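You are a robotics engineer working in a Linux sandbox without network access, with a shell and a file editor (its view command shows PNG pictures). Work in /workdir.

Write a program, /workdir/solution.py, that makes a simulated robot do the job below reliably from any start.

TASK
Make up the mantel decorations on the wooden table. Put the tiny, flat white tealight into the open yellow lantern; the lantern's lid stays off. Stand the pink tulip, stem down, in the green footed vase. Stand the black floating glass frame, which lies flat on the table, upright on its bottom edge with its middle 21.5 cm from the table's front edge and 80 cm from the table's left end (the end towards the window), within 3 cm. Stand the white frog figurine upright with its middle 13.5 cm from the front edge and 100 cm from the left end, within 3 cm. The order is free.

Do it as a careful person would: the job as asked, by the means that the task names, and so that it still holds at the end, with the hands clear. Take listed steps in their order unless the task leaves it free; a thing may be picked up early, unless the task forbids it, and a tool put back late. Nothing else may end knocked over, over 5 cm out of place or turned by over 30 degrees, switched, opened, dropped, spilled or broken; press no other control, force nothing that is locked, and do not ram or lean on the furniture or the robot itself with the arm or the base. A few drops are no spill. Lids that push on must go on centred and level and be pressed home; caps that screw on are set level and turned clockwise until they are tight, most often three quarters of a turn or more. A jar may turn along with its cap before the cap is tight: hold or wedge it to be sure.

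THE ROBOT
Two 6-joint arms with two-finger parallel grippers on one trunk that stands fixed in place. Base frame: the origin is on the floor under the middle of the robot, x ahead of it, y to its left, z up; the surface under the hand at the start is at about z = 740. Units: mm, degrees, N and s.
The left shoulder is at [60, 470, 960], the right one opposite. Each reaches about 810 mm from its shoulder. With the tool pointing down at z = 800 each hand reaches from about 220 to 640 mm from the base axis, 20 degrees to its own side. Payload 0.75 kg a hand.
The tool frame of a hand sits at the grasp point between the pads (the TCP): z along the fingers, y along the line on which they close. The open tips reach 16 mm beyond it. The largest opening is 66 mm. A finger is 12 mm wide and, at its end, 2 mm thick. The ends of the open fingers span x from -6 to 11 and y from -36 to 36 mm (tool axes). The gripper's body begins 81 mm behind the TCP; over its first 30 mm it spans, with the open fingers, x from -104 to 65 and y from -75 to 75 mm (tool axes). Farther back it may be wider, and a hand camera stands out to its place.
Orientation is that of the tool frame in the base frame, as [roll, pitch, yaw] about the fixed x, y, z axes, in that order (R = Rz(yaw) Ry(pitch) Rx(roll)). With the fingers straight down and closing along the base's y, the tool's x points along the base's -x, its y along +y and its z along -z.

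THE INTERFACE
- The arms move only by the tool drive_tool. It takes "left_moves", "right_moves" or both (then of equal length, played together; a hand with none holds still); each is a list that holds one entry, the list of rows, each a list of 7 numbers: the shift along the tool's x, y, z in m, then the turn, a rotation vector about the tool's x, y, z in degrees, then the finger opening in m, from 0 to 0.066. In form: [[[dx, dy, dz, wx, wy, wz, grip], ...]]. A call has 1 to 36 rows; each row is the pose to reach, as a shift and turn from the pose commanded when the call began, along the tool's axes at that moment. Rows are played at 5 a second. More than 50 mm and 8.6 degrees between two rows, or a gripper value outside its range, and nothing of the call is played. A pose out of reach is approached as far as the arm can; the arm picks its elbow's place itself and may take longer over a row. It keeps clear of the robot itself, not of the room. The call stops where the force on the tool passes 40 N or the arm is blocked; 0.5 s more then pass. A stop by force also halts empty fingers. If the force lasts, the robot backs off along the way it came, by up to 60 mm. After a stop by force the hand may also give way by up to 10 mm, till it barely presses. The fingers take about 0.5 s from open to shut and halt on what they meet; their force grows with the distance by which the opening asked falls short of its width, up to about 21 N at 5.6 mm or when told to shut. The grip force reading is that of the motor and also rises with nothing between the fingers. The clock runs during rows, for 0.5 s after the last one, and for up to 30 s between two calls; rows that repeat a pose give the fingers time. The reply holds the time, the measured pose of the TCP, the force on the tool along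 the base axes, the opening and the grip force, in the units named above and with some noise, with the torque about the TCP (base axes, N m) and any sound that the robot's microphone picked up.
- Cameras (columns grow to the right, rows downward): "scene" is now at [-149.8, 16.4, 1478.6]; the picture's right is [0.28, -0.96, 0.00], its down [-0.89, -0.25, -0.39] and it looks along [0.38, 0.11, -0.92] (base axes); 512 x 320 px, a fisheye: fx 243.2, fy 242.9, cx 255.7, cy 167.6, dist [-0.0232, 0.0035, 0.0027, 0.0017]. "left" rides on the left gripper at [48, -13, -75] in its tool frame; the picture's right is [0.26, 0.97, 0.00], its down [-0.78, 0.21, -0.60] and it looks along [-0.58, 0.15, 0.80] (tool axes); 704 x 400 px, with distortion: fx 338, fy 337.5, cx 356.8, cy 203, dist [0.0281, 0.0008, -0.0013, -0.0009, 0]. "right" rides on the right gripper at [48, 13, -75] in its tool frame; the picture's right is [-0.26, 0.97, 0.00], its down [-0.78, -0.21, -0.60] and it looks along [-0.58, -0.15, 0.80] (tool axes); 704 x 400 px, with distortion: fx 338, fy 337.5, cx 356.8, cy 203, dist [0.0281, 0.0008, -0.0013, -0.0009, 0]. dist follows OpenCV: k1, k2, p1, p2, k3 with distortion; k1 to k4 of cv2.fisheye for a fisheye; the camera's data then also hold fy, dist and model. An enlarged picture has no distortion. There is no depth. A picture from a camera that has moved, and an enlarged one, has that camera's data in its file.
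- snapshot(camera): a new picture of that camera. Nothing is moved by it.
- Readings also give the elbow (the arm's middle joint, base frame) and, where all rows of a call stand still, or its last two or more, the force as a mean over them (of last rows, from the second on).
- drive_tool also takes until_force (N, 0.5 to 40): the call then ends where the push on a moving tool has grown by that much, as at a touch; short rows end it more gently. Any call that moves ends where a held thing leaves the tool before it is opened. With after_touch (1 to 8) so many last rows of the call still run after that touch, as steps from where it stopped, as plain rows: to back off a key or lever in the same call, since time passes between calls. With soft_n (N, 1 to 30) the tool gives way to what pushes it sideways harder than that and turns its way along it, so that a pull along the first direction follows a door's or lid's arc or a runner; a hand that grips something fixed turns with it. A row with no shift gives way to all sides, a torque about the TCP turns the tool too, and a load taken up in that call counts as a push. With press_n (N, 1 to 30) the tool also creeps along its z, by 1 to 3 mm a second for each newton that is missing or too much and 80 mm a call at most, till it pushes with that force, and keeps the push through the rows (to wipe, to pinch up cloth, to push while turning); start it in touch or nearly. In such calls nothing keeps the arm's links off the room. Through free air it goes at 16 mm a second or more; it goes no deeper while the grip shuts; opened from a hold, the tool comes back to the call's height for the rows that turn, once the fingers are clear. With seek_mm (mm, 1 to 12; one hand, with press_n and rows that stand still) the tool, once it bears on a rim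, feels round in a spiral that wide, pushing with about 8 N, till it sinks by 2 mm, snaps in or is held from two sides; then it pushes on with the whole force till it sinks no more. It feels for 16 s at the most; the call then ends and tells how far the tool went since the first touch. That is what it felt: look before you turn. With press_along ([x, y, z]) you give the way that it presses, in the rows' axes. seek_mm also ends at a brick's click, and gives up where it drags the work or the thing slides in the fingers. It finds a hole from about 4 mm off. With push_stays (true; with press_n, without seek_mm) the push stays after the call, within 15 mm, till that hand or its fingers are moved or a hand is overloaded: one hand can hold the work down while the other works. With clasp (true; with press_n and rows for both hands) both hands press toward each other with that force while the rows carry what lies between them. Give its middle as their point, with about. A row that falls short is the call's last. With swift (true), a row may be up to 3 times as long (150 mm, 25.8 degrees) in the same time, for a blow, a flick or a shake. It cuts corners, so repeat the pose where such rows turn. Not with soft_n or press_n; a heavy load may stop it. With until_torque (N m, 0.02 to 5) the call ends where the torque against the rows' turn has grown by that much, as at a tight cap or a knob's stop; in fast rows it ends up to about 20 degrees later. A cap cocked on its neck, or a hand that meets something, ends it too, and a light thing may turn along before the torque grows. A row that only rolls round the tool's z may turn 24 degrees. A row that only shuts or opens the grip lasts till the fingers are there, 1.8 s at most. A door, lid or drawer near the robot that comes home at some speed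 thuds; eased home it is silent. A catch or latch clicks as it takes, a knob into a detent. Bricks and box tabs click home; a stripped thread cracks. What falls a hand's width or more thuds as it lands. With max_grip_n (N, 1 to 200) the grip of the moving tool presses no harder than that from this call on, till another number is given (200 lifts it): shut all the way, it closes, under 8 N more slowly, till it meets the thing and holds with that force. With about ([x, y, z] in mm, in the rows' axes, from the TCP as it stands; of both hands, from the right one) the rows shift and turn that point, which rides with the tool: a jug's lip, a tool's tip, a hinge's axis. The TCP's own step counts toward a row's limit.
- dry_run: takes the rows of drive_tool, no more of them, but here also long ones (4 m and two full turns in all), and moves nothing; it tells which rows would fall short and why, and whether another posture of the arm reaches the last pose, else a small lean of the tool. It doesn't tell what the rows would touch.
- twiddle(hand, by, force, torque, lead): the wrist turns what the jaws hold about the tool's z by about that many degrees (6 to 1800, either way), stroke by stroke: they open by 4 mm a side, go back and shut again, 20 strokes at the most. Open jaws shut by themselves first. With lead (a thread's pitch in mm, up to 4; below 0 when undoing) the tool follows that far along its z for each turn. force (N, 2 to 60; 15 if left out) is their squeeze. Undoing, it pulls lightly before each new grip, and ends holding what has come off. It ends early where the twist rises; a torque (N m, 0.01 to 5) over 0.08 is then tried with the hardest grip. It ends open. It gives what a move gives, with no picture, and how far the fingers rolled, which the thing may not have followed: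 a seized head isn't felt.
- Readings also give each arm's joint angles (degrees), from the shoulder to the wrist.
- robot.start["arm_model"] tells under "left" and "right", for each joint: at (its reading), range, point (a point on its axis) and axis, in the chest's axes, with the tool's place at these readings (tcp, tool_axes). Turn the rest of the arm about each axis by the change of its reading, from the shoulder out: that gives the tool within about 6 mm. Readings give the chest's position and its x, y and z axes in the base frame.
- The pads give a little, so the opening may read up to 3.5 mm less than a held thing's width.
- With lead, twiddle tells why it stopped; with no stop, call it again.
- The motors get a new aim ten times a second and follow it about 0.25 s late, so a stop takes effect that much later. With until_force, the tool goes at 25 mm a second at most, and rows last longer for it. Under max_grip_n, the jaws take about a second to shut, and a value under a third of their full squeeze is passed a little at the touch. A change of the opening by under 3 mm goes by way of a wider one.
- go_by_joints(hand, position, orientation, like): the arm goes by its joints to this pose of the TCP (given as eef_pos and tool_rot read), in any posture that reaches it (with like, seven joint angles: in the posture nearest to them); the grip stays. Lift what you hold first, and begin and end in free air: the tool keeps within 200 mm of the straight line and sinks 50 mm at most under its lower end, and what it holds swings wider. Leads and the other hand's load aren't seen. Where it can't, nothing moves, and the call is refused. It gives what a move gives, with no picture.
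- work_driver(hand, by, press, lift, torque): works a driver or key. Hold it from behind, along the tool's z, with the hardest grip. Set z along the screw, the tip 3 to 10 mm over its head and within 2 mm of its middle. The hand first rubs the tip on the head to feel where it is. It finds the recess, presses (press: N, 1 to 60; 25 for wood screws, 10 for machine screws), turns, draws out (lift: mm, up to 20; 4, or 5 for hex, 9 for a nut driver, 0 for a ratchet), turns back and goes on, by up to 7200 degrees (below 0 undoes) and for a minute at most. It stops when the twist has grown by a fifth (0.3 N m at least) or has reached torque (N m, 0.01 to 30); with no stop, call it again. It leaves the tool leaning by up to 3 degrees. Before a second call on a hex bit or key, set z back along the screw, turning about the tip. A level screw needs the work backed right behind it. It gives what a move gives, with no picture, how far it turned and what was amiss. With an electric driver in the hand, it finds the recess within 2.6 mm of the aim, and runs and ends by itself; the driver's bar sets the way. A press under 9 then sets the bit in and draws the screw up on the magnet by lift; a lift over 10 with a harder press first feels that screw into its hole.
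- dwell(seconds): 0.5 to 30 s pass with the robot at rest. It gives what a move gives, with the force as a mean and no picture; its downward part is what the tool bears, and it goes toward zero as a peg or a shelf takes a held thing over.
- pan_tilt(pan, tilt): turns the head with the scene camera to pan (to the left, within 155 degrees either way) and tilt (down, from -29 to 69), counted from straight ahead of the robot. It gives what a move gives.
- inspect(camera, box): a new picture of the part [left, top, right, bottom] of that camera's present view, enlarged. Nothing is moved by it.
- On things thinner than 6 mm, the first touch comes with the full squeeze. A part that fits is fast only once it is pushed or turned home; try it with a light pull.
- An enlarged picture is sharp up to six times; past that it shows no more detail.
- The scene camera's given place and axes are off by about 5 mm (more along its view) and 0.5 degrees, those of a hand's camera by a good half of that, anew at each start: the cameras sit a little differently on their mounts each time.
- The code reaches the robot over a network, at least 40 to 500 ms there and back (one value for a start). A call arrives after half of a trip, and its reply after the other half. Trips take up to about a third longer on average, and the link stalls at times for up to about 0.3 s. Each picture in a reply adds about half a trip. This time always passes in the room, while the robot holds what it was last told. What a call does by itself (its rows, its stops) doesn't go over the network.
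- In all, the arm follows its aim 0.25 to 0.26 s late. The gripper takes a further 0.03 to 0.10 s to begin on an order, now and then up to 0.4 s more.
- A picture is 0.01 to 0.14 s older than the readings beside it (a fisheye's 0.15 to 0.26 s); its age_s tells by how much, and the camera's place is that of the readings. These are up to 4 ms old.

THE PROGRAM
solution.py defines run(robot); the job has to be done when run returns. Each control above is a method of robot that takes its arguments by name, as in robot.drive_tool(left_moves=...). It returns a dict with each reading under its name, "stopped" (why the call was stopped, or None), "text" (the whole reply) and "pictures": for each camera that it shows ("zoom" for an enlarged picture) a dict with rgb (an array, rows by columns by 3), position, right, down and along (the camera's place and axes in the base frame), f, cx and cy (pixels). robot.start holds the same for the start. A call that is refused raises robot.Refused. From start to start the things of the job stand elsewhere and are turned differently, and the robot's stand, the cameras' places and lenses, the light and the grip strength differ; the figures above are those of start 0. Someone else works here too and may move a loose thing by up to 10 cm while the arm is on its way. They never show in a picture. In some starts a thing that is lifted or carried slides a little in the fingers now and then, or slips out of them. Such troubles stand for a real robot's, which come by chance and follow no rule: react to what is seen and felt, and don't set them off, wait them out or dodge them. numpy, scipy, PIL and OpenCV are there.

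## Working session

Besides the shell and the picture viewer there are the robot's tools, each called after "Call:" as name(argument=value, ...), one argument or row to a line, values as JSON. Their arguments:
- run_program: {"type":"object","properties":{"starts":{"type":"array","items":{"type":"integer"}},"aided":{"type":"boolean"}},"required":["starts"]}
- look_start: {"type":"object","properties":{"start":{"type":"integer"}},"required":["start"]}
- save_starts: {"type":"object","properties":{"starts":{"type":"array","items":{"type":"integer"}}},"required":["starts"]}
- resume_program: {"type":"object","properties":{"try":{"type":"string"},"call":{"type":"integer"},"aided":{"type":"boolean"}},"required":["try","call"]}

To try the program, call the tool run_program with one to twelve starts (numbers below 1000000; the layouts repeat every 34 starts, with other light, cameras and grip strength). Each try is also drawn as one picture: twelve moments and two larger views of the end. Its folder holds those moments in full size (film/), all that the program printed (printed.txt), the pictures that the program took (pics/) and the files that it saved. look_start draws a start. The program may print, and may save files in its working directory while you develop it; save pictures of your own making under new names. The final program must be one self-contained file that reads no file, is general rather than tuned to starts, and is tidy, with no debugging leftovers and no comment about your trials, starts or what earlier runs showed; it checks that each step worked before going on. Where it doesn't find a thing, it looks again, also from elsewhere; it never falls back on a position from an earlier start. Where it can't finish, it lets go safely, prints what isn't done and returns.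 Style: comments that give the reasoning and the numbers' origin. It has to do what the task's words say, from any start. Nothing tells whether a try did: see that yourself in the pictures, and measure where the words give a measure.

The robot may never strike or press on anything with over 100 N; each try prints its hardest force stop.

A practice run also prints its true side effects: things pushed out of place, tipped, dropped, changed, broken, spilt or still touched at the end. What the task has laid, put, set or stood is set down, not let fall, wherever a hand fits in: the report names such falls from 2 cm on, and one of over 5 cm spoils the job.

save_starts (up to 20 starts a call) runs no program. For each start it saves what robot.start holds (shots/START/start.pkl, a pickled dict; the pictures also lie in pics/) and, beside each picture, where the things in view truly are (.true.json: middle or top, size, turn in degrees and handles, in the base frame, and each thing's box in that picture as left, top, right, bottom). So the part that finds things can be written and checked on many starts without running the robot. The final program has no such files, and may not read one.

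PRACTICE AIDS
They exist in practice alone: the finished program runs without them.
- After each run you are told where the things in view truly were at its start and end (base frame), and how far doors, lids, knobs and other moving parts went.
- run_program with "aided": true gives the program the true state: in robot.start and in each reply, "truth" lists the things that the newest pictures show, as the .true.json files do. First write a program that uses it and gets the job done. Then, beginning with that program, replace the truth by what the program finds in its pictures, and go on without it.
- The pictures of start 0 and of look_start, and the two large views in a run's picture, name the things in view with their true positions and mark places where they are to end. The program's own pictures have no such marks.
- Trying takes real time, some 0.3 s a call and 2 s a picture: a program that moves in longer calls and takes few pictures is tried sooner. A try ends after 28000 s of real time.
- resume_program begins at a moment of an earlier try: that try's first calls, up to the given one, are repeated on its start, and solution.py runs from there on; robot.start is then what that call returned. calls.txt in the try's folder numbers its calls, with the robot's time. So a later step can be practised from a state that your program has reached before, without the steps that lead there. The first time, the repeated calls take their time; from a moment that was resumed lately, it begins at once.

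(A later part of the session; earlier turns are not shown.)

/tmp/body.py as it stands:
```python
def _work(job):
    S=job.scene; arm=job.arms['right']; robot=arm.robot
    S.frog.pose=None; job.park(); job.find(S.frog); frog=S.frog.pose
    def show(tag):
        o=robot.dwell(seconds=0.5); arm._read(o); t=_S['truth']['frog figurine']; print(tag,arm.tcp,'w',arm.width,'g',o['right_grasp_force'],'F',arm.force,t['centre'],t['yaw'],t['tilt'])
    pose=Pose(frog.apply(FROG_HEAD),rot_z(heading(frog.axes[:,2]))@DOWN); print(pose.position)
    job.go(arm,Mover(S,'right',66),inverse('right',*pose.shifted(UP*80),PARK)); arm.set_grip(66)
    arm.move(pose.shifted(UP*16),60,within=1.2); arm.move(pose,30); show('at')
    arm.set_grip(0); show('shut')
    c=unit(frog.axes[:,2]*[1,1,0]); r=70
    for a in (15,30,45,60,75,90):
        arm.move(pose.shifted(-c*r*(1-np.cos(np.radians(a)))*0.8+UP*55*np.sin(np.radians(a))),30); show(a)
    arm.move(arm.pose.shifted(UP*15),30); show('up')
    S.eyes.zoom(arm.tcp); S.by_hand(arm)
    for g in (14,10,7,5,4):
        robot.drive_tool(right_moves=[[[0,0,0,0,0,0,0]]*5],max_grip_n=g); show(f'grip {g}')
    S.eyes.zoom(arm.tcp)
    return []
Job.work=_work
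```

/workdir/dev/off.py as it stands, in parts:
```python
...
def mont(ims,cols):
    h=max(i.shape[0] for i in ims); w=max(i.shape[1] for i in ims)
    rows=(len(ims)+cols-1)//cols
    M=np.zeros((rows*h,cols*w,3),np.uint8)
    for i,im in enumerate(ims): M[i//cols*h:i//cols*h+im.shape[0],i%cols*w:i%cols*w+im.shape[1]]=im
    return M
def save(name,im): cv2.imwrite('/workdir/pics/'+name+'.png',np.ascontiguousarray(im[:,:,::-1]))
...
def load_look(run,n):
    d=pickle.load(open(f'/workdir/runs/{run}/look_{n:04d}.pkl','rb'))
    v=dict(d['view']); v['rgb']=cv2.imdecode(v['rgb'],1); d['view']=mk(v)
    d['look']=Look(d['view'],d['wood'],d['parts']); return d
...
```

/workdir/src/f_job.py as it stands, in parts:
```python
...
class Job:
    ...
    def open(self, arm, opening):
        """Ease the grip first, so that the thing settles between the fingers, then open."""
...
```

Call:
run_program(
  starts=[104,105,128,106,107,108,109,110],
  aided=true,
)

```text
start 104: the program ran to its end; ended at 889 s after 388 calls; force stops 0; side effects: float frame was dropped, not set down; picture: runs/020_start104/film.png
truly, at the start (base frame, mm): tealight middle [325.0, 435.0, 748.0], turned 146.0 degrees; ceramic lantern middle [495.0, 211.0, 848.0], turned -176.0 degrees; silk tulip middle [466.0, 309.0, 751.0], turned -90.0 degrees; footed vase middle [434.0, 499.0, 828.0], turned 23.0 degrees; floating frame middle [454.0, -130.0, 755.0], turned 90.0 degrees; framing table top [625.0, -100.0, 740.0], turned -90.0 degrees; frog figurine middle [388.0, -441.0, 790.0], turned -90.0 degrees; glazed poppy photo middle [453.0, -130.0, 756.0], turned 90.0 degrees; floating frame pane middle [453.0, -130.0, 754.0], turned 90.0 degrees
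truly, at the end (base frame, mm): tealight middle [494.0, 213.0, 753.0], turned 132.0 degrees; ceramic lantern middle [495.0, 211.0, 848.0], turned -176.0 degrees; silk tulip middle [418.0, 502.0, 892.0], turned -86.0 degrees; footed vase middle [434.0, 499.0, 828.0], turned 23.0 degrees; floating frame middle [409.0, -591.0, 784.0], turned 6.0 degrees; framing table top [625.0, -100.0, 740.0], turned -90.0 degrees; frog figurine middle [387.0, -451.0, 790.0], turned -88.0 degrees; glazed poppy photo middle [410.0, -592.0, 785.0], turned 6.0 degrees; floating frame pane middle [410.0, -592.0, 783.0], turned 6.0 degrees
truly, parts that move: green candle key slides from 0 (shut) to 2 (open) mm: -0 at the start, -0 to -0 on the way, -0 at the end; hour hand turns from 0 (shut) to 360 (open) degrees: -0 at the start, -0 to -0 on the way, -0 at the end; cream candle key slides from 0 (shut) to 2 (open) mm: -0 at the start, -0 to -0 on the way, -0 at the end; left framing table drawer slides from 0 (shut) to 685 (open) mm: 0 at the start, 0 to 0 on the way, 0 at the end; minute hand turns from 0 (shut) to 360 (open) degrees: 0 at the start, 0 to 0 on the way, 0 at the end; second hand turns from 0 (shut) to 360 (open) degrees: -0 at the start, -0 to -0 on the way, -0 at the end
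Putting the frame upright at its place: no hand has room to take the frame to its place.
Putting the frame upright at its place: no hand has room to take the frame to its place.
Putting the frog at its place: no hand has room to take the frog to its place.
Putting the frog at its place: no hand has room to take the frog to its place.
Putting the frog at its place: no hand has room to take the frog to its place.
Putting the frame upright at its place: no hand has room to take the frame to its place.
Putting the frame upright at its place: no hand has room to take the frame to its place.
Putting the frog at its place: no hand has room to take the frog to its place.
Putting the frog at its place: no hand has room to take the frog to its place.
Putting the frame upright at its place: no hand has room to take the frame to its place.
Putting the frog at its place: no hand has room to take the frog to its place.
Not done: putting the frame upright at its place; the frog at its place.

start 105: the program ran to its end; ended at 547 s after 332 calls; force stops 0; side effects: none; picture: runs/020_start105/film.png
truly, at the start (base frame, mm): tealight middle [290.0, 366.0, 748.0], turned -146.0 degrees; ceramic lantern middle [403.0, 138.0, 848.0], turned 15.0 degrees; silk tulip middle [366.0, 259.0, 751.0], turned -90.0 degrees; footed vase middle [410.0, 371.0, 828.0], turned -155.0 degrees; floating frame middle [354.0, -180.0, 755.0], turned 90.0 degrees; framing table top [525.0, -150.0, 740.0], turned -90.0 degrees; frog figurine middle [443.0, -425.0, 790.0], turned -90.0 degrees; glazed poppy photo middle [353.0, -180.0, 756.0], turned 90.0 degrees; floating frame pane middle [353.0, -180.0, 754.0], turned 90.0 degrees; top rail middle [457.0, -180.0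, 755.0], turned 90.0 degrees
truly, at the end (base frame, mm): tealight middle [403.0, 140.0, 753.0], turned 124.0 degrees; ceramic lantern middle [403.0, 138.0, 848.0], turned 15.0 degrees; silk tulip middle [428.0, 365.0, 891.0], turned -122.0 degrees; footed vase middle [410.0, 371.0, 828.0], turned -155.0 degrees; floating frame middle [420.0, -57.0, 854.0], turned 90.0 degrees; frog figurine middle [493.0, -430.0, 790.0], turned -100.0 degrees; lantern lid middle [350.0, 600.0, 790.0], turned -90.0 degrees
truly, parts that move: cream candle key slides from 0 (shut) to 2 (open) mm: -0 at the start, -0 to -0 on the way, -0 at the end; green candle key slides from 0 (shut) to 2 (open) mm: -0 at the start, -0 to -0 on the way, -0 at the end; minute hand turns from 0 (shut) to 360 (open) degrees: 0 at the start, 0 to 0 on the way, 0 at the end; second hand turns from 0 (shut) to 360 (open) degrees: -0 at the start, -0 to -0 on the way, -0 at the end; hour hand turns from 0 (shut) to 360 (open) degrees: -0 at the start, -0 to -0 on the way, -0 at the end; walnut frame easel leg turns from 0 (shut) to 32 (open) degrees: -0 at the start, -0 to -0 on the way, -0 at the end; right framing table drawer slides from 0 (shut) to 685 (open) mm: 0 at the start, 0 to 0 on the way, 0 at the end
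Putting the frog at its place: no hand has room to take the frog to its place.
Putting the frog at its place: no hand has room to take the frog to its place.
Putting the frog at its place: no hand has room to take the frog to its place.
Putting the frog at its place: no hand has room to take the frog to its place.
Putting the frog at its place: no hand has room to take the frog to its place.
Putting the frog at its place: no hand has room to take the frog to its place.
Not done: putting the frog at its place.

start 128: the program ran to its end; ended at 564 s after 242 calls; force stops 0; side effects: none; picture: runs/020_start128/film.png
truly, at the start (base frame, mm): tealight middle [369.0, 58.0, 748.0], turned -173.0 degrees; ceramic lantern middle [509.0, 39.0, 848.0], turned -108.0 degrees; silk tulip middle [466.0, 159.0, 751.0], turned -90.0 degrees; footed vase middle [524.0, 311.0, 828.0], turned 98.0 degrees; floating frame middle [454.0, -280.0, 755.0], turned 90.0 degrees; framing table top [625.0, -250.0, 740.0], turned -90.0 degrees; frog figurine middle [408.0, -439.0, 790.0], turned -90.0 degrees; glazed poppy photo middle [453.0, -280.0, 756.0], turned 90.0 degrees; floating frame pane middle [453.0, -280.0, 754.0], turned 90.0 degrees
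truly, at the end (base frame, mm): tealight middle [509.0, 39.0, 753.0], turned -158.0 degrees; ceramic lantern middle [509.0, 39.0, 848.0], turned -108.0 degrees; silk tulip middle [516.0, 325.0, 893.0], turned -135.0 degrees; footed vase middle [522.0, 311.0, 828.0], turned 95.0 degrees; floating frame middle [516.0, -153.0, 854.0], turned 89.0 degrees; framing table top [625.0, -250.0, 740.0], turned -90.0 degrees; frog figurine middle [436.0, -356.0, 790.0], turned -89.0 degrees
truly, parts that move: minute hand turns from 0 (shut) to 360 (open) degrees: 0 at the start, 0 to 0 on the way, 0 at the end; hour hand turns from 0 (shut) to 360 (open) degrees: -0 at the start, -0 to -0 on the way, -0 at the end; cream candle key slides from 0 (shut) to 2 (open) mm: -0 at the start, -0 to -0 on the way, -0 at the end; green candle key slides from 0 (shut) to 2 (open) mm: -0 at the start, -0 to -0 on the way, -0 at the end; left framing table drawer slides from 0 (shut) to 685 (open) mm: 0 at the start, 0 to 0 on the way, 0 at the end; second hand turns from 0 (shut) to 360 (open) degrees: -0 at the start, -0 to -0 on the way, -0 at the end; winding key turns from 0 (shut) to 360 (open) degrees: 0 at the start, 0 to 0 on the way, 0 at the end; right framing table drawer slides from 0 (shut) to 685 (open) mm: 0 at the start, 0 to 0 on the way, 0 at the end
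All four decorations are in place.

start 106: the program ran to its end; ended at 492 s after 246 calls; force stops 0; side effects: none; picture: runs/020_start106/film.png
truly, at the start (base frame, mm): tealight middle [403.0, 246.0, 748.0], turned 30.0 degrees; ceramic lantern middle [520.0, 200.0, 848.0], turned -90.0 degrees; silk tulip middle [466.0, 309.0, 751.0], turned -90.0 degrees; footed vase middle [403.0, 457.0, 828.0], turned -51.0 degrees; floating frame middle [454.0, -130.0, 755.0], turned 90.0 degrees; framing table top [625.0, -100.0, 740.0], turned -90.0 degrees; frog figurine middle [474.0, -459.0, 790.0], turned -90.0 degrees; glazed poppy photo middle [453.0, -130.0, 756.0], turned 90.0 degrees; floating frame pane middle [453.0, -130.0, 754.0], turned 90.0 degrees
truly, at the end (base frame, mm): tealight middle [520.0, 200.0, 753.0], turned -36.0 degrees; ceramic lantern middle [520.0, 200.0, 848.0], turned -90.0 degrees; silk tulip middle [421.0, 452.0, 891.0], turned -119.0 degrees; footed vase middle [403.0, 457.0, 828.0], turned -51.0 degrees; floating frame middle [522.0, -2.0, 854.0], turned 91.0 degrees; framing table top [625.0, -100.0, 740.0], turned -90.0 degrees; frog figurine middle [430.0, -208.0, 790.0], turned -89.0 degrees
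truly, parts that move: green candle key slides from 0 (shut) to 2 (open) mm: -0 at the start, -0 to -0 on the way, -0 at the end; minute hand turns from 0 (shut) to 360 (open) degrees: 0 at the start, 0 to 0 on the way, 0 at the end; hour hand turns from 0 (shut) to 360 (open) degrees: -0 at the start, -0 to -0 on the way, -0 at the end; cream candle key slides from 0 (shut) to 2 (open) mm: -0 at the start, -0 to -0 on the way, -0 at the end; left framing table drawer slides from 0 (shut) to 685 (open) mm: 0 at the start, 0 to 0 on the way, 0 at the end; right framing table drawer slides from 0 (shut) to 685 (open) mm: 0 at the start, 0 to 0 on the way, 0 at the end; power key slides from 0 (shut) to 2 (open) mm: -0 at the start, -0 to -0 on the way, -0 at the end; print key slides from 0 (shut) to 2 (open) mm: -0 at the start, -0 to -0 on the way, -0 at the end
All four decorations are in place.

start 107: the program ran to its end; ended at 612 s after 245 calls; force stops 0; side effects: none; picture: runs/020_start107/film.png
truly, at the start (base frame, mm): tealight middle [265.0, 432.0, 748.0], turned 107.0 degrees; ceramic lantern middle [317.0, 167.0, 848.0], turned 164.0 degrees; silk tulip middle [366.0, 309.0, 751.0], turned -90.0 degrees; footed vase middle [391.0, 494.0, 828.0], turned -35.0 degrees; floating frame middle [354.0, -130.0, 755.0], turned 90.0 degrees; framing table top [525.0, -100.0, 740.0], turned -90.0 degrees; frog figurine middle [419.0, -322.0, 790.0], turned -90.0 degrees; top rail middle [580.0, -350.0, 957.0], turned 78.0 degrees; glazed beach photo middle [580.0, -350.0, 853.0], turned 78.0 degrees; floating frame middle [580.0, -350.0, 854.0], turned 78.0 degrees
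truly, at the end (base frame, mm): tealight middle [314.0, 168.0, 753.0], turned 92.0 degrees; ceramic lantern middle [317.0, 167.0, 848.0], turned 164.0 degrees; silk tulip middle [384.0, 514.0, 896.0], turned -147.0 degrees; footed vase middle [391.0, 494.0, 828.0], turned -35.0 degrees; floating frame middle [422.0, -8.0, 854.0], turned 89.0 degrees; frog figurine middle [335.0, -215.0, 790.0], turned -29.0 degrees
truly, parts that move: green candle key slides from 0 (shut) to 2 (open) mm: -0 at the start, -0 to -0 on the way, -0 at the end; cream candle key slides from 0 (shut) to 2 (open) mm: -0 at the start, -0 to -0 on the way, -0 at the end; minute hand turns from 0 (shut) to 360 (open) degrees: 0 at the start, 0 to 0 on the way, 0 at the end; second hand turns from 0 (shut) to 360 (open) degrees: -0 at the start, -0 to -0 on the way, -0 at the end; hour hand turns from 0 (shut) to 360 (open) degrees: -0 at the start, -0 to -0 on the way, -0 at the end; walnut frame easel leg turns from 0 (shut) to 32 (open) degrees: -0 at the start, -0 to -0 on the way, -0 at the end; winding key turns from 0 (shut) to 360 (open) degrees: 0 at the start, 0 to 0 on the way, 0 at the end; right framing table drawer slides from 0 (shut) to 685 (open) mm: 0 at the start, 0 to 0 on the way, 0 at the end
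Putting the frog at its place: the frog has tipped over.
All four decorations are in place.

start 108: the program ran to its end; ended at 397 s after 209 calls; force stops 0; side effects: none; picture: runs/020_start108/film.png
truly, at the start (base frame, mm): tealight middle [327.0, 374.0, 748.0], turned 161.0 degrees; ceramic lantern middle [440.0, 150.0, 848.0], turned 22.0 degrees; silk tulip middle [466.0, 259.0, 751.0], turned -90.0 degrees; footed vase middle [508.0, 398.0, 828.0], turned 1.0 degrees; floating frame middle [454.0, -180.0, 755.0], turned 90.0 degrees; framing table top [625.0, -150.0, 740.0], turned -90.0 degrees; frog figurine middle [444.0, -349.0, 790.0], turned -90.0 degrees; glazed poppy photo middle [453.0, -180.0, 756.0], turned 90.0 degrees; floating frame pane middle [453.0, -180.0, 754.0], turned 90.0 degrees
truly, at the end (base frame, mm): tealight middle [406.0, 75.0, 753.0], turned 131.0 degrees; ceramic lantern middle [405.0, 73.0, 848.0], turned 20.0 degrees; silk tulip middle [519.0, 419.0, 898.0], turned 174.0 degrees; footed vase middle [508.0, 398.0, 828.0], turned 1.0 degrees; floating frame middle [512.0, -52.0, 854.0], turned 105.0 degrees; frog figurine middle [434.0, -252.0, 790.0], turned -88.0 degrees
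truly, parts that move: green candle key slides from 0 (shut) to 2 (open) mm: -0 at the start, -0 to -0 on the way, -0 at the end; minute hand turns from 0 (shut) to 360 (open) degrees: 0 at the start, 0 to 0 on the way, 0 at the end; hour hand turns from 0 (shut) to 360 (open) degrees: -0 at the start, -0 to -0 on the way, -0 at the end; left framing table drawer slides from 0 (shut) to 685 (open) mm: 0 at the start, 0 to 0 on the way, 0 at the end; cream candle key slides from 0 (shut) to 2 (open) mm: -0 at the start, -0 to -0 on the way, -0 at the end; second hand turns from 0 (shut) to 360 (open) degrees: -0 at the start, -0 to -0 on the way, -0 at the end; winding key turns from 0 (shut) to 360 (open) degrees: 0 at the start, 0 to 0 on the way, 0 at the end; right framing table drawer slides from 0 (shut) to 685 (open) mm: 0 at the start, 0 to 0 on the way, 0 at the end
All four decorations are in place.

start 109: the program ran to its end; ended at 476 s after 217 calls; force stops 0; side effects: none; picture: runs/020_start109/film.png
truly, at the start (base frame, mm): tealight middle [349.0, 359.0, 748.0], turned -6.0 degrees; ceramic lantern middle [447.0, 154.0, 848.0], turned 4.0 degrees; silk tulip middle [466.0, 259.0, 751.0], turned -90.0 degrees; footed vase middle [522.0, 428.0, 828.0], turned -106.0 degrees; floating frame middle [454.0, -180.0, 755.0], turned 90.0 degrees; framing table top [625.0, -150.0, 740.0], turned -90.0 degrees; frog figurine middle [432.0, -444.0, 790.0], turned -90.0 degrees; glazed poppy photo middle [453.0, -180.0, 756.0], turned 90.0 degrees; floating frame pane middle [453.0, -180.0, 754.0], turned 90.0 degrees
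truly, at the end (base frame, mm): tealight middle [446.0, 155.0, 753.0], turned -36.0 degrees; ceramic lantern middle [447.0, 154.0, 848.0], turned 4.0 degrees; silk tulip middle [519.0, 444.0, 892.0], turned -153.0 degrees; footed vase middle [522.0, 428.0, 828.0], turned -106.0 degrees; floating frame middle [516.0, -52.0, 854.0], turned 89.0 degrees; frog figurine middle [434.0, -255.0, 790.0], turned -88.0 degrees
truly, parts that move: green candle key slides from 0 (shut) to 2 (open) mm: -0 at the start, -0 to -0 on the way, -0 at the end; minute hand turns from 0 (shut) to 360 (open) degrees: 0 at the start, 0 to 0 on the way, 0 at the end; hour hand turns from 0 (shut) to 360 (open) degrees: -0 at the start, -0 to -0 on the way, -0 at the end; left framing table drawer slides from 0 (shut) to 685 (open) mm: 0 at the start, 0 to 0 on the way, 0 at the end; cream candle key slides from 0 (shut) to 2 (open) mm: -0 at the start, -0 to -0 on the way, -0 at the end; second hand turns from 0 (shut) to 360 (open) degrees: -0 at the start, -0 to -0 on the way, -0 at the end; winding key turns from 0 (shut) to 360 (open) degrees: 0 at the start, 0 to 0 on the way, 0 at the end; right framing table drawer slides from 0 (shut) to 685 (open) mm: 0 at the start, 0 to 0 on the way, 0 at the end
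All four decorations are in place.

start 110: the program ran to its end; ended at 498 s after 220 calls; force stops 0; side effects: none; picture: runs/020_start110/film.png
truly, at the start (base frame, mm): tealight middle [328.0, 434.0, 748.0], turned -146.0 degrees; ceramic lantern middle [516.0, 140.0, 848.0], turned 72.0 degrees; silk tulip middle [466.0, 259.0, 751.0], turned -90.0 degrees; footed vase middle [484.0, 415.0, 828.0], turned 98.0 degrees; floating frame middle [454.0, -180.0, 755.0], turned 90.0 degrees; framing table top [625.0, -150.0, 740.0], turned -90.0 degrees; frog figurine middle [475.0, -368.0, 790.0], turned -90.0 degrees; glazed poppy photo middle [453.0, -180.0, 756.0], turned 90.0 degrees; floating frame pane middle [453.0, -180.0, 754.0], turned 90.0 degrees
truly, at the end (base frame, mm): tealight middle [514.0, 140.0, 753.0], turned 141.0 degrees; ceramic lantern middle [516.0, 140.0, 848.0], turned 72.0 degrees; silk tulip middle [473.0, 434.0, 897.0], turned -127.0 degrees; footed vase middle [484.0, 415.0, 828.0], turned 98.0 degrees; floating frame middle [514.0, -50.0, 854.0], turned 90.0 degrees; frog figurine middle [436.0, -255.0, 790.0], turned -89.0 degrees
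truly, parts that move: green candle key slides from 0 (shut) to 2 (open) mm: -0 at the start, -0 to -0 on the way, -0 at the end; minute hand turns from 0 (shut) to 360 (open) degrees: 0 at the start, 0 to 0 on the way, 0 at the end; hour hand turns from 0 (shut) to 360 (open) degrees: -0 at the start, -0 to -0 on the way, -0 at the end; cream candle key slides from 0 (shut) to 2 (open) mm: -0 at the start, -0 to -0 on the way, -0 at the end; left framing table drawer slides from 0 (shut) to 685 (open) mm: 0 at the start, 0 to 0 on the way, 0 at the end; second hand turns from 0 (shut) to 360 (open) degrees: -0 at the start, -0 to -0 on the way, -0 at the end; winding key turns from 0 (shut) to 360 (open) degrees: 0 at the start, 0 to 0 on the way, 0 at the end; right framing table drawer slides from 0 (shut) to 685 (open) mm: 0 at the start, 0 to 0 on the way, 0 at the end
All four decorations are in place.
```

```bash
cd /workdir; sed -n '/tulip_done  -> True/,$p' runs/020_start104/log.txt | cut -c1-200 | head -70
```

```text
  376 #174  tulip_done  -> True (23s)
  383 #176  frame_done  -> False (8s)
  406 #192    come_in frame gap 18 tilt 20 n5 q[27, 55, 58, 21, 59, -71] miss [0.8 2.  2.8] F [-19.1 -10.7   4.5] -> True (22s)
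  408 #193   take  -> right w 16.5 grasp [  3.  107.4  22.9] (36s)
  427 #196      held frame in tool [ -1.9 101.1  29. ] tilt 1 w 16.6 z 961
  429 #198       truth floating frame [523.0, -7.0, 860.0] -> [514.0, -8.0, 858.0] yaw 88.0 tilt 6
  432 #200       truth floating frame [514.0, -8.0, 857.0] -> [513.0, -11.0, 855.0] yaw 88.0 tilt 4
  434 #201       truth floating frame [513.0, -11.0, 855.0] -> [489.0, -11.0, 855.0] yaw 89.0 tilt 7
  434 #201   release  -> None (12s)
  434 #201  put_frame  -> None (92s)
  442 #202   SOUND heard: thud, thud
  442 #202      truth floating frame [489.0, -11.0, 855.0] -> [409.0, -591.0, 784.0] yaw 6.0 tilt 105
  442 #202      truth frog figurine [388.0, -441.0, 790.0] -> [387.0, -451.0, 790.0] yaw -88.0 tilt 0
  442 #203      upd frame hidden err NONE moved 0 
  442 #213      upd frame seen err [12.2 -8.7] moved 0 yaw -11
  442 #213      upd frog seen err [-7.9 -5. ] moved 11 yaw 3
  442 #213  frame_done  -> False (55s)
  442 #214       upd frame seen err [ 11.9 -10.3] moved 2 yaw -10
  442 #214   take TROUBLE no hand has room to take the frame to its place
  442 #214  put_frame TROUBLE no hand has room to take the frame to its place
  442 #224      upd frame seen err [ 12. -10.] moved 0 yaw -11
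  442 #224  recover  -> None (33s)
  442 #225      upd frame seen err [ 12.  -10.4] moved 0 yaw -10
  442 #225  frame_done  -> False (9s)
  442 #226       upd frame seen err [ 12.  -10.4] moved 0 yaw -10
  442 #226   take TROUBLE no hand has room to take the frame to its place
  442 #226  put_frame TROUBLE no hand has room to take the frame to its place
  442 #236      upd frame seen err [12.2 -9.4] moved 1 yaw -11
  442 #236  recover  -> None (30s)
  442 #237      upd frame seen err [ 11.7 -10.4] moved 1 yaw -10
  442 #237  frame_done  -> False (9s)
  442 #238  frog_done  -> False (5s)
  442 #239   take TROUBLE no hand has room to take the frog to its place
  442 #239  put_frog TROUBLE no hand has room to take the frog to its place
  442 #249      upd frame seen err [ 12.  -10.1] moved 0 yaw -11
  442 #249  recover  -> None (49s)
  442 #250  frog_done  -> False (5s)
  442 #251   take TROUBLE no hand has room to take the frog to its place
  442 #251  put_frog TROUBLE no hand has room to take the frog to its place
  442 #261      upd frame seen err [ 12.  -10.1] moved 0 yaw -11
  442 #261  recover  -> None (44s)
  442 #262  frog_done  -> False (6s)
  442 #263   take TROUBLE no hand has room to take the frog to its place
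  442 #263  put_frog TROUBLE no hand has room to take the frog to its place
  442 #273      upd frame seen err [ 12. -10.] moved 0 yaw -11
  442 #273  recover  -> None (45s)
  442 #274  frog_done  -> False (5s)
  442 #275      upd lantern seen err [ -0.4 -11.5] moved 4 yaw 0
  624 #278   look_down  -> True (7s)
  624 #278  tealight_done  -> True (9s)
  637 #285  tulip_done  -> True (20s)
  644 #287      upd frame seen err [ 12.  -10.3] moved 0 yaw -10
  644 #287  frame_done  -> False (11s)
  644 #288       upd frame seen err [ 12.  -10.3] moved 0 yaw -10
  644 #288   take TROUBLE no hand has room to take the frame to its place
  644 #288  put_frame TROUBLE no hand has room to take the frame to its place
  644 #298      upd lantern seen err [ -4.3 -12.2] moved 4 yaw 0
  644 #298      upd frame seen err [ 12.  -10.1] moved 0 yaw -11
  644 #298  recover  -> None (27s)
  644 #299      upd frame seen err [ 12.  -10.5] moved 0 yaw -10
  644 #299  frame_done  -> False (8s)
  644 #300       upd frame seen err [ 12.  -10.4] moved 0 yaw -10
  644 #300   take TROUBLE no hand has room to take the frame to its place
  644 #300  put_frame TROUBLE no hand has room to take the frame to its place
  644 #310      upd frame seen err [ 12. -10.] moved 0 yaw -11
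  644 #310  recover  -> None (30s)
  644 #311      upd frame seen err [ 11.9 -10.2] moved 0 yaw -10
  644 #311  frame_done  -> False (8s)
  644 #312  frog_done  -> False (5s)
  644 #313   take TROUBLE no hand has room to take the frog to its place
```

View /workdir/runs/020_start104/film.png

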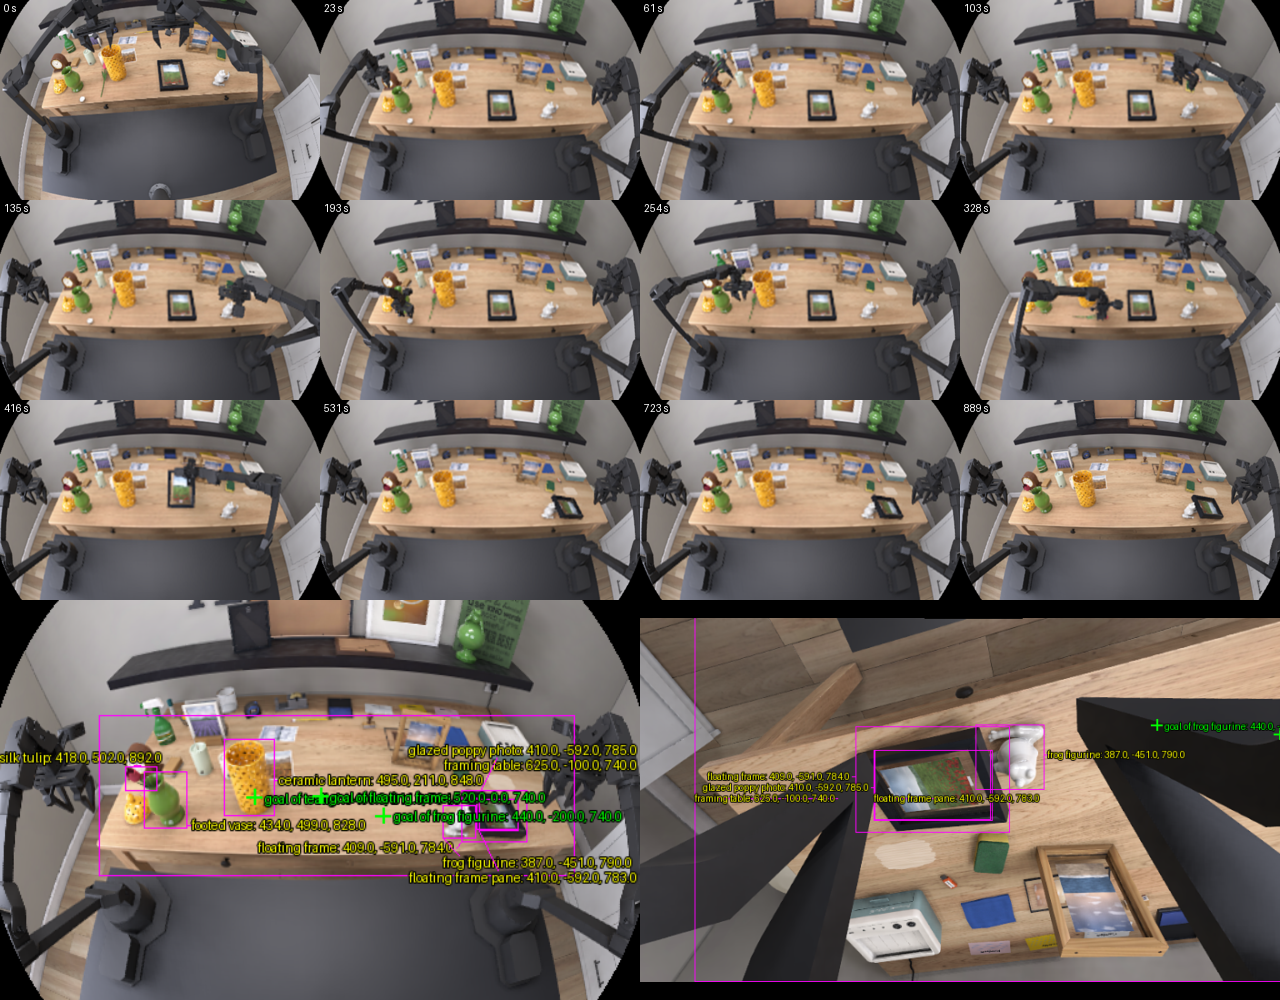

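```bash
cd /workdir && cat dev/resume.py; sed -n '192,203p' runs/020_start104/calls.txt; cat > solution.py <<'E'
import numpy as np, cv2
def run(robot):
    print(robot.start['text'][:1500])
    print([t for t in robot.start.get('truth',[]) if 'frame' in t['name'] or 'rail' in t['name']])
    p=robot.snapshot(camera='right')['pictures']['right']; cv2.imwrite('r.png',p['rgb'][:,:,::-1])
    p=robot.inspect(camera='scene',box=[215,90,315,190])['pictures']['zoom']; cv2.imwrite('s.png',p['rgb'][:,:,::-1])
E
```

```text
# usage: resume.py RUN LOOK [body.py] : builds a solution.py that takes over the state saved with that look
import sys,pickle,re,glob,numpy as np
run,n=sys.argv[1],int(sys.argv[2])
d=pickle.load(open(f'/workdir/runs/{run}/look_{n:04d}.pkl','rb'))
if 'cal' not in d:
    line=open(f'/workdir/runs/{run}/log.txt').readline(); v=[float(x) for x in re.findall(r'-?\d+\.\d*',line[line.index('['):])]
    d['cal']=(np.array(v[:6]),{k:(np.array(v[6+9*i:12+9*i]),np.r_[v[12+9*i:15+9*i],0,0,0],np.zeros(6),min(66,round(d['arms'][k][1]))) for i,k in enumerate(('left','right'))}); d['woods']={}
st={k:d[k] for k in('cal','woods','things','table','truth')}
src=''.join(open(f).read() for f in sorted(glob.glob('/workdir/src/*.py')))+open('/workdir/dev/wrap.py').read()
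src+=f'''
_ST=_pk.loads({pickle.dumps(st)!r})
class _NoPan:
    def __init__(s,r): s._r=r
    def __getattr__(s,k): return (lambda **kw:None) if k=='pan_tilt' else getattr(s._r,k)
def get_ready(robot):
    if 'left_joint angles' not in robot.start: robot._r.start=robot.dwell(seconds=0.5)
    arms={{s:Arm(robot,s) for s in MIRROR}}
    for k,a in arms.items(): a.zero,a.mount,a.drift,a.grip=_ST['cal'][1][k]; a.anchor()
    e=Eyes(_NoPan(robot),arms); e.error=_ST['cal'][0]; e.whole.position,e.whole.axes=place_head_view(e.whole,e.error); e.tiles=[e.whole]
    return e
find_table=lambda look:Pose(*_ST['table'])
_si=Scene.__init__
def _init(s,e):
    _si(s,e); s.wood.update(_ST['woods'])
    for t in s.things: p,t.resting=_ST['things'][t.name]; t.pose=p and Pose(*p)
Scene.__init__=_init
'''
if len(sys.argv)>3: src+=open(sys.argv[3]).read()
open('/workdir/solution.py','w').write(src)
192 406.3 s drive_tool
193 407.7 s drive_tool
194 416.0 s drive_tool
195 423.9 s drive_tool
196 426.7 s drive_tool
197 428.1 s drive_tool
198 429.3 s drive_tool
199 430.5 s dwell
200 431.9 s drive_tool
201 434.3 s drive_tool
202 442.1 s drive_tool
203 442.3 s inspect
```

Call:
resume_program(
  try="020_start104",
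  call=201,
  aided=true,
)

```text
start 104: the program ran to its end; ended at 431 s after 2 calls; force stops 0; side effects: float frame/cap is still touched; float frame does not stay where it was left; picture: runs/021_start104/film.png
truly, at the start (base frame, mm): tealight middle [325.0, 435.0, 748.0], turned 146.0 degrees; ceramic lantern middle [495.0, 211.0, 848.0], turned -176.0 degrees; silk tulip middle [466.0, 309.0, 751.0], turned -90.0 degrees; footed vase middle [434.0, 499.0, 828.0], turned 23.0 degrees; floating frame middle [454.0, -130.0, 755.0], turned 90.0 degrees; framing table top [625.0, -100.0, 740.0], turned -90.0 degrees; frog figurine middle [388.0, -441.0, 790.0], turned -90.0 degrees; glazed poppy photo middle [453.0, -130.0, 756.0], turned 90.0 degrees; floating frame pane middle [453.0, -130.0, 754.0], turned 90.0 degrees
truly, at the end (base frame, mm): tealight middle [495.0, 213.0, 753.0], turned 132.0 degrees; ceramic lantern middle [495.0, 211.0, 848.0], turned -176.0 degrees; silk tulip middle [415.0, 503.0, 896.0], turned -44.0 degrees; footed vase middle [434.0, 499.0, 828.0], turned 23.0 degrees; floating frame middle [489.0, -13.0, 855.0], turned 89.0 degrees; frog figurine middle [388.0, -441.0, 790.0], turned -90.0 degrees; top rail middle [479.0, -13.0, 958.0], turned 89.0 degrees; glazed poppy photo middle [488.0, -13.0, 854.0], turned 89.0 degrees; floating frame pane middle [490.0, -13.0, 854.0], turned 89.0 degrees; autumn print middle [670.0, 150.0, 741.0]; top rail middle [680.0, -350.0, 957.0], turned 78.0 degrees; glazed beach photo middle [680.0, -350.0, 853.0], turned 78.0 degrees; floating frame middle [680.0, -350.0, 854.0], turned 78.0 degrees; flameless candle middle [630.0, 320.0, 791.0], turned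 -90.0 degrees
truly, parts that move: green candle key slides from 0 (shut) to 2 (open) mm: -0 at the start, -0 to -0 on the way, -0 at the end; left framing table drawer slides from 0 (shut) to 685 (open) mm: 0 at the start, 0 to 0 on the way, 0 at the end
time: 429.8
left_eef_pos: [162.6, 479.7, 1147.3]
left_tool_rot: [177.2, 1.2, 177.9]
left_wrist_force: [2.1, 0.2, 1.0]
left_ft_torque: [-0.01, 0.0, 0.04]
left_width: 66.2
left_grasp_force: 0.0
left_joint angles: [0.0, -45.1, 0.0, 108.8, -3.0, 115.1, -3.5]
left_elbow: [-110.1, 470.7, 1215.4]
right_eef_pos: [445.1, -28.1, 962.8]
right_tool_rot: [-89.9, 3.0, -69.6]
right_wrist_force: [9.7, 13.8, -10.4]
right_ft_torque: [-0.15, 0.22, 0.28]
right_width: 40.3
right_grasp_force: 0.3
right_joint angles: [62.0, 33.1, 0.0, 103.1, -129.1, 58.9, 60.4]
right_elbow: [160.7, -279.4, 1179.3]
right joints allow a turn about the tool's z of: [110.0, -230.0]
chest position: [0.0, -0.1, 959.9]
chest axes: [[1.0, 0.0, 0.0], [0.0, 1.0, 0.0], [0.0, 0.0, 1.0]]
head pan, tilt: [0.0, 51.9]
[{'name': 'floating frame', 'centre': [489.0, -13.0, 855.0], 'size': [167.0, 31.0, 228.0], 'yaw': 89.0, 'tilt': 5, 'foot_top_z': [740.0, 969.0]}, {'name': 'top rail', 'centre': [479.0, -13.0, 958.0], 'size': [166.0, 31.0, 21.0], 'yaw': 89.0, 'tilt': 5, 'foot_top_z': [946.0, 970.0]}, {'name': 'floating frame pane', 'centre': [490.0, -13.0, 854.0], 'size': [142.0, 2.0, 203.0], 'yaw': 89.0, 'tilt': 5, 'foot_top_z': [753.0, 955.0]}, {'name': 'top rail', 'centre': [680.0, -350.0, 957.0], 'size': [166.0, 31.0, 21.0], 'yaw': 78.0, 'tilt': 0, 'foot_top_z': [947.0, 968.0]}, {'name': 'floating frame', 'centre': [680.0, -350.0, 854.0], 'size': [167.0, 31.0, 228.0], 'yaw': 78.0, 'tilt': 0, 'foot_top_z': [740.0, 968.0]}]
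```

```bash
cd /workdir && python - <<'E'
exec(open('dev/off.py').read())
ims=[cv2.imread('runs/021_start104/'+n)[:,:,::-1] for n in('r.png','s.png')]
d=load_look('020_start104',189) if os.path.exists('runs/020_start104/look_0189.pkl') else None
print(sorted(os.listdir('runs/020_start104'))[60:80])
g=lambda im:((im/255.)**0.55*255).astype(np.uint8)
save('a',mont([cv2.resize(g(ims[0]),None,fx=1.6,fy=1.6),cv2.resize(g(ims[1]),None,fx=1.25,fy=1.25)],2))
E
```

```text
['look_0261.pkl', 'look_0262.pkl', 'look_0263.pkl', 'look_0273.pkl', 'look_0274.pkl', 'look_0275.pkl', 'look_0278.pkl', 'look_0280.pkl', 'look_0283.pkl', 'look_0285.pkl', 'look_0287.pkl', 'look_0288.pkl', 'look_0298.pkl', 'look_0299.pkl', 'look_0300.pkl', 'look_0310.pkl', 'look_0311.pkl', 'look_0312.pkl', 'look_0313.pkl', 'look_0323.pkl']
```

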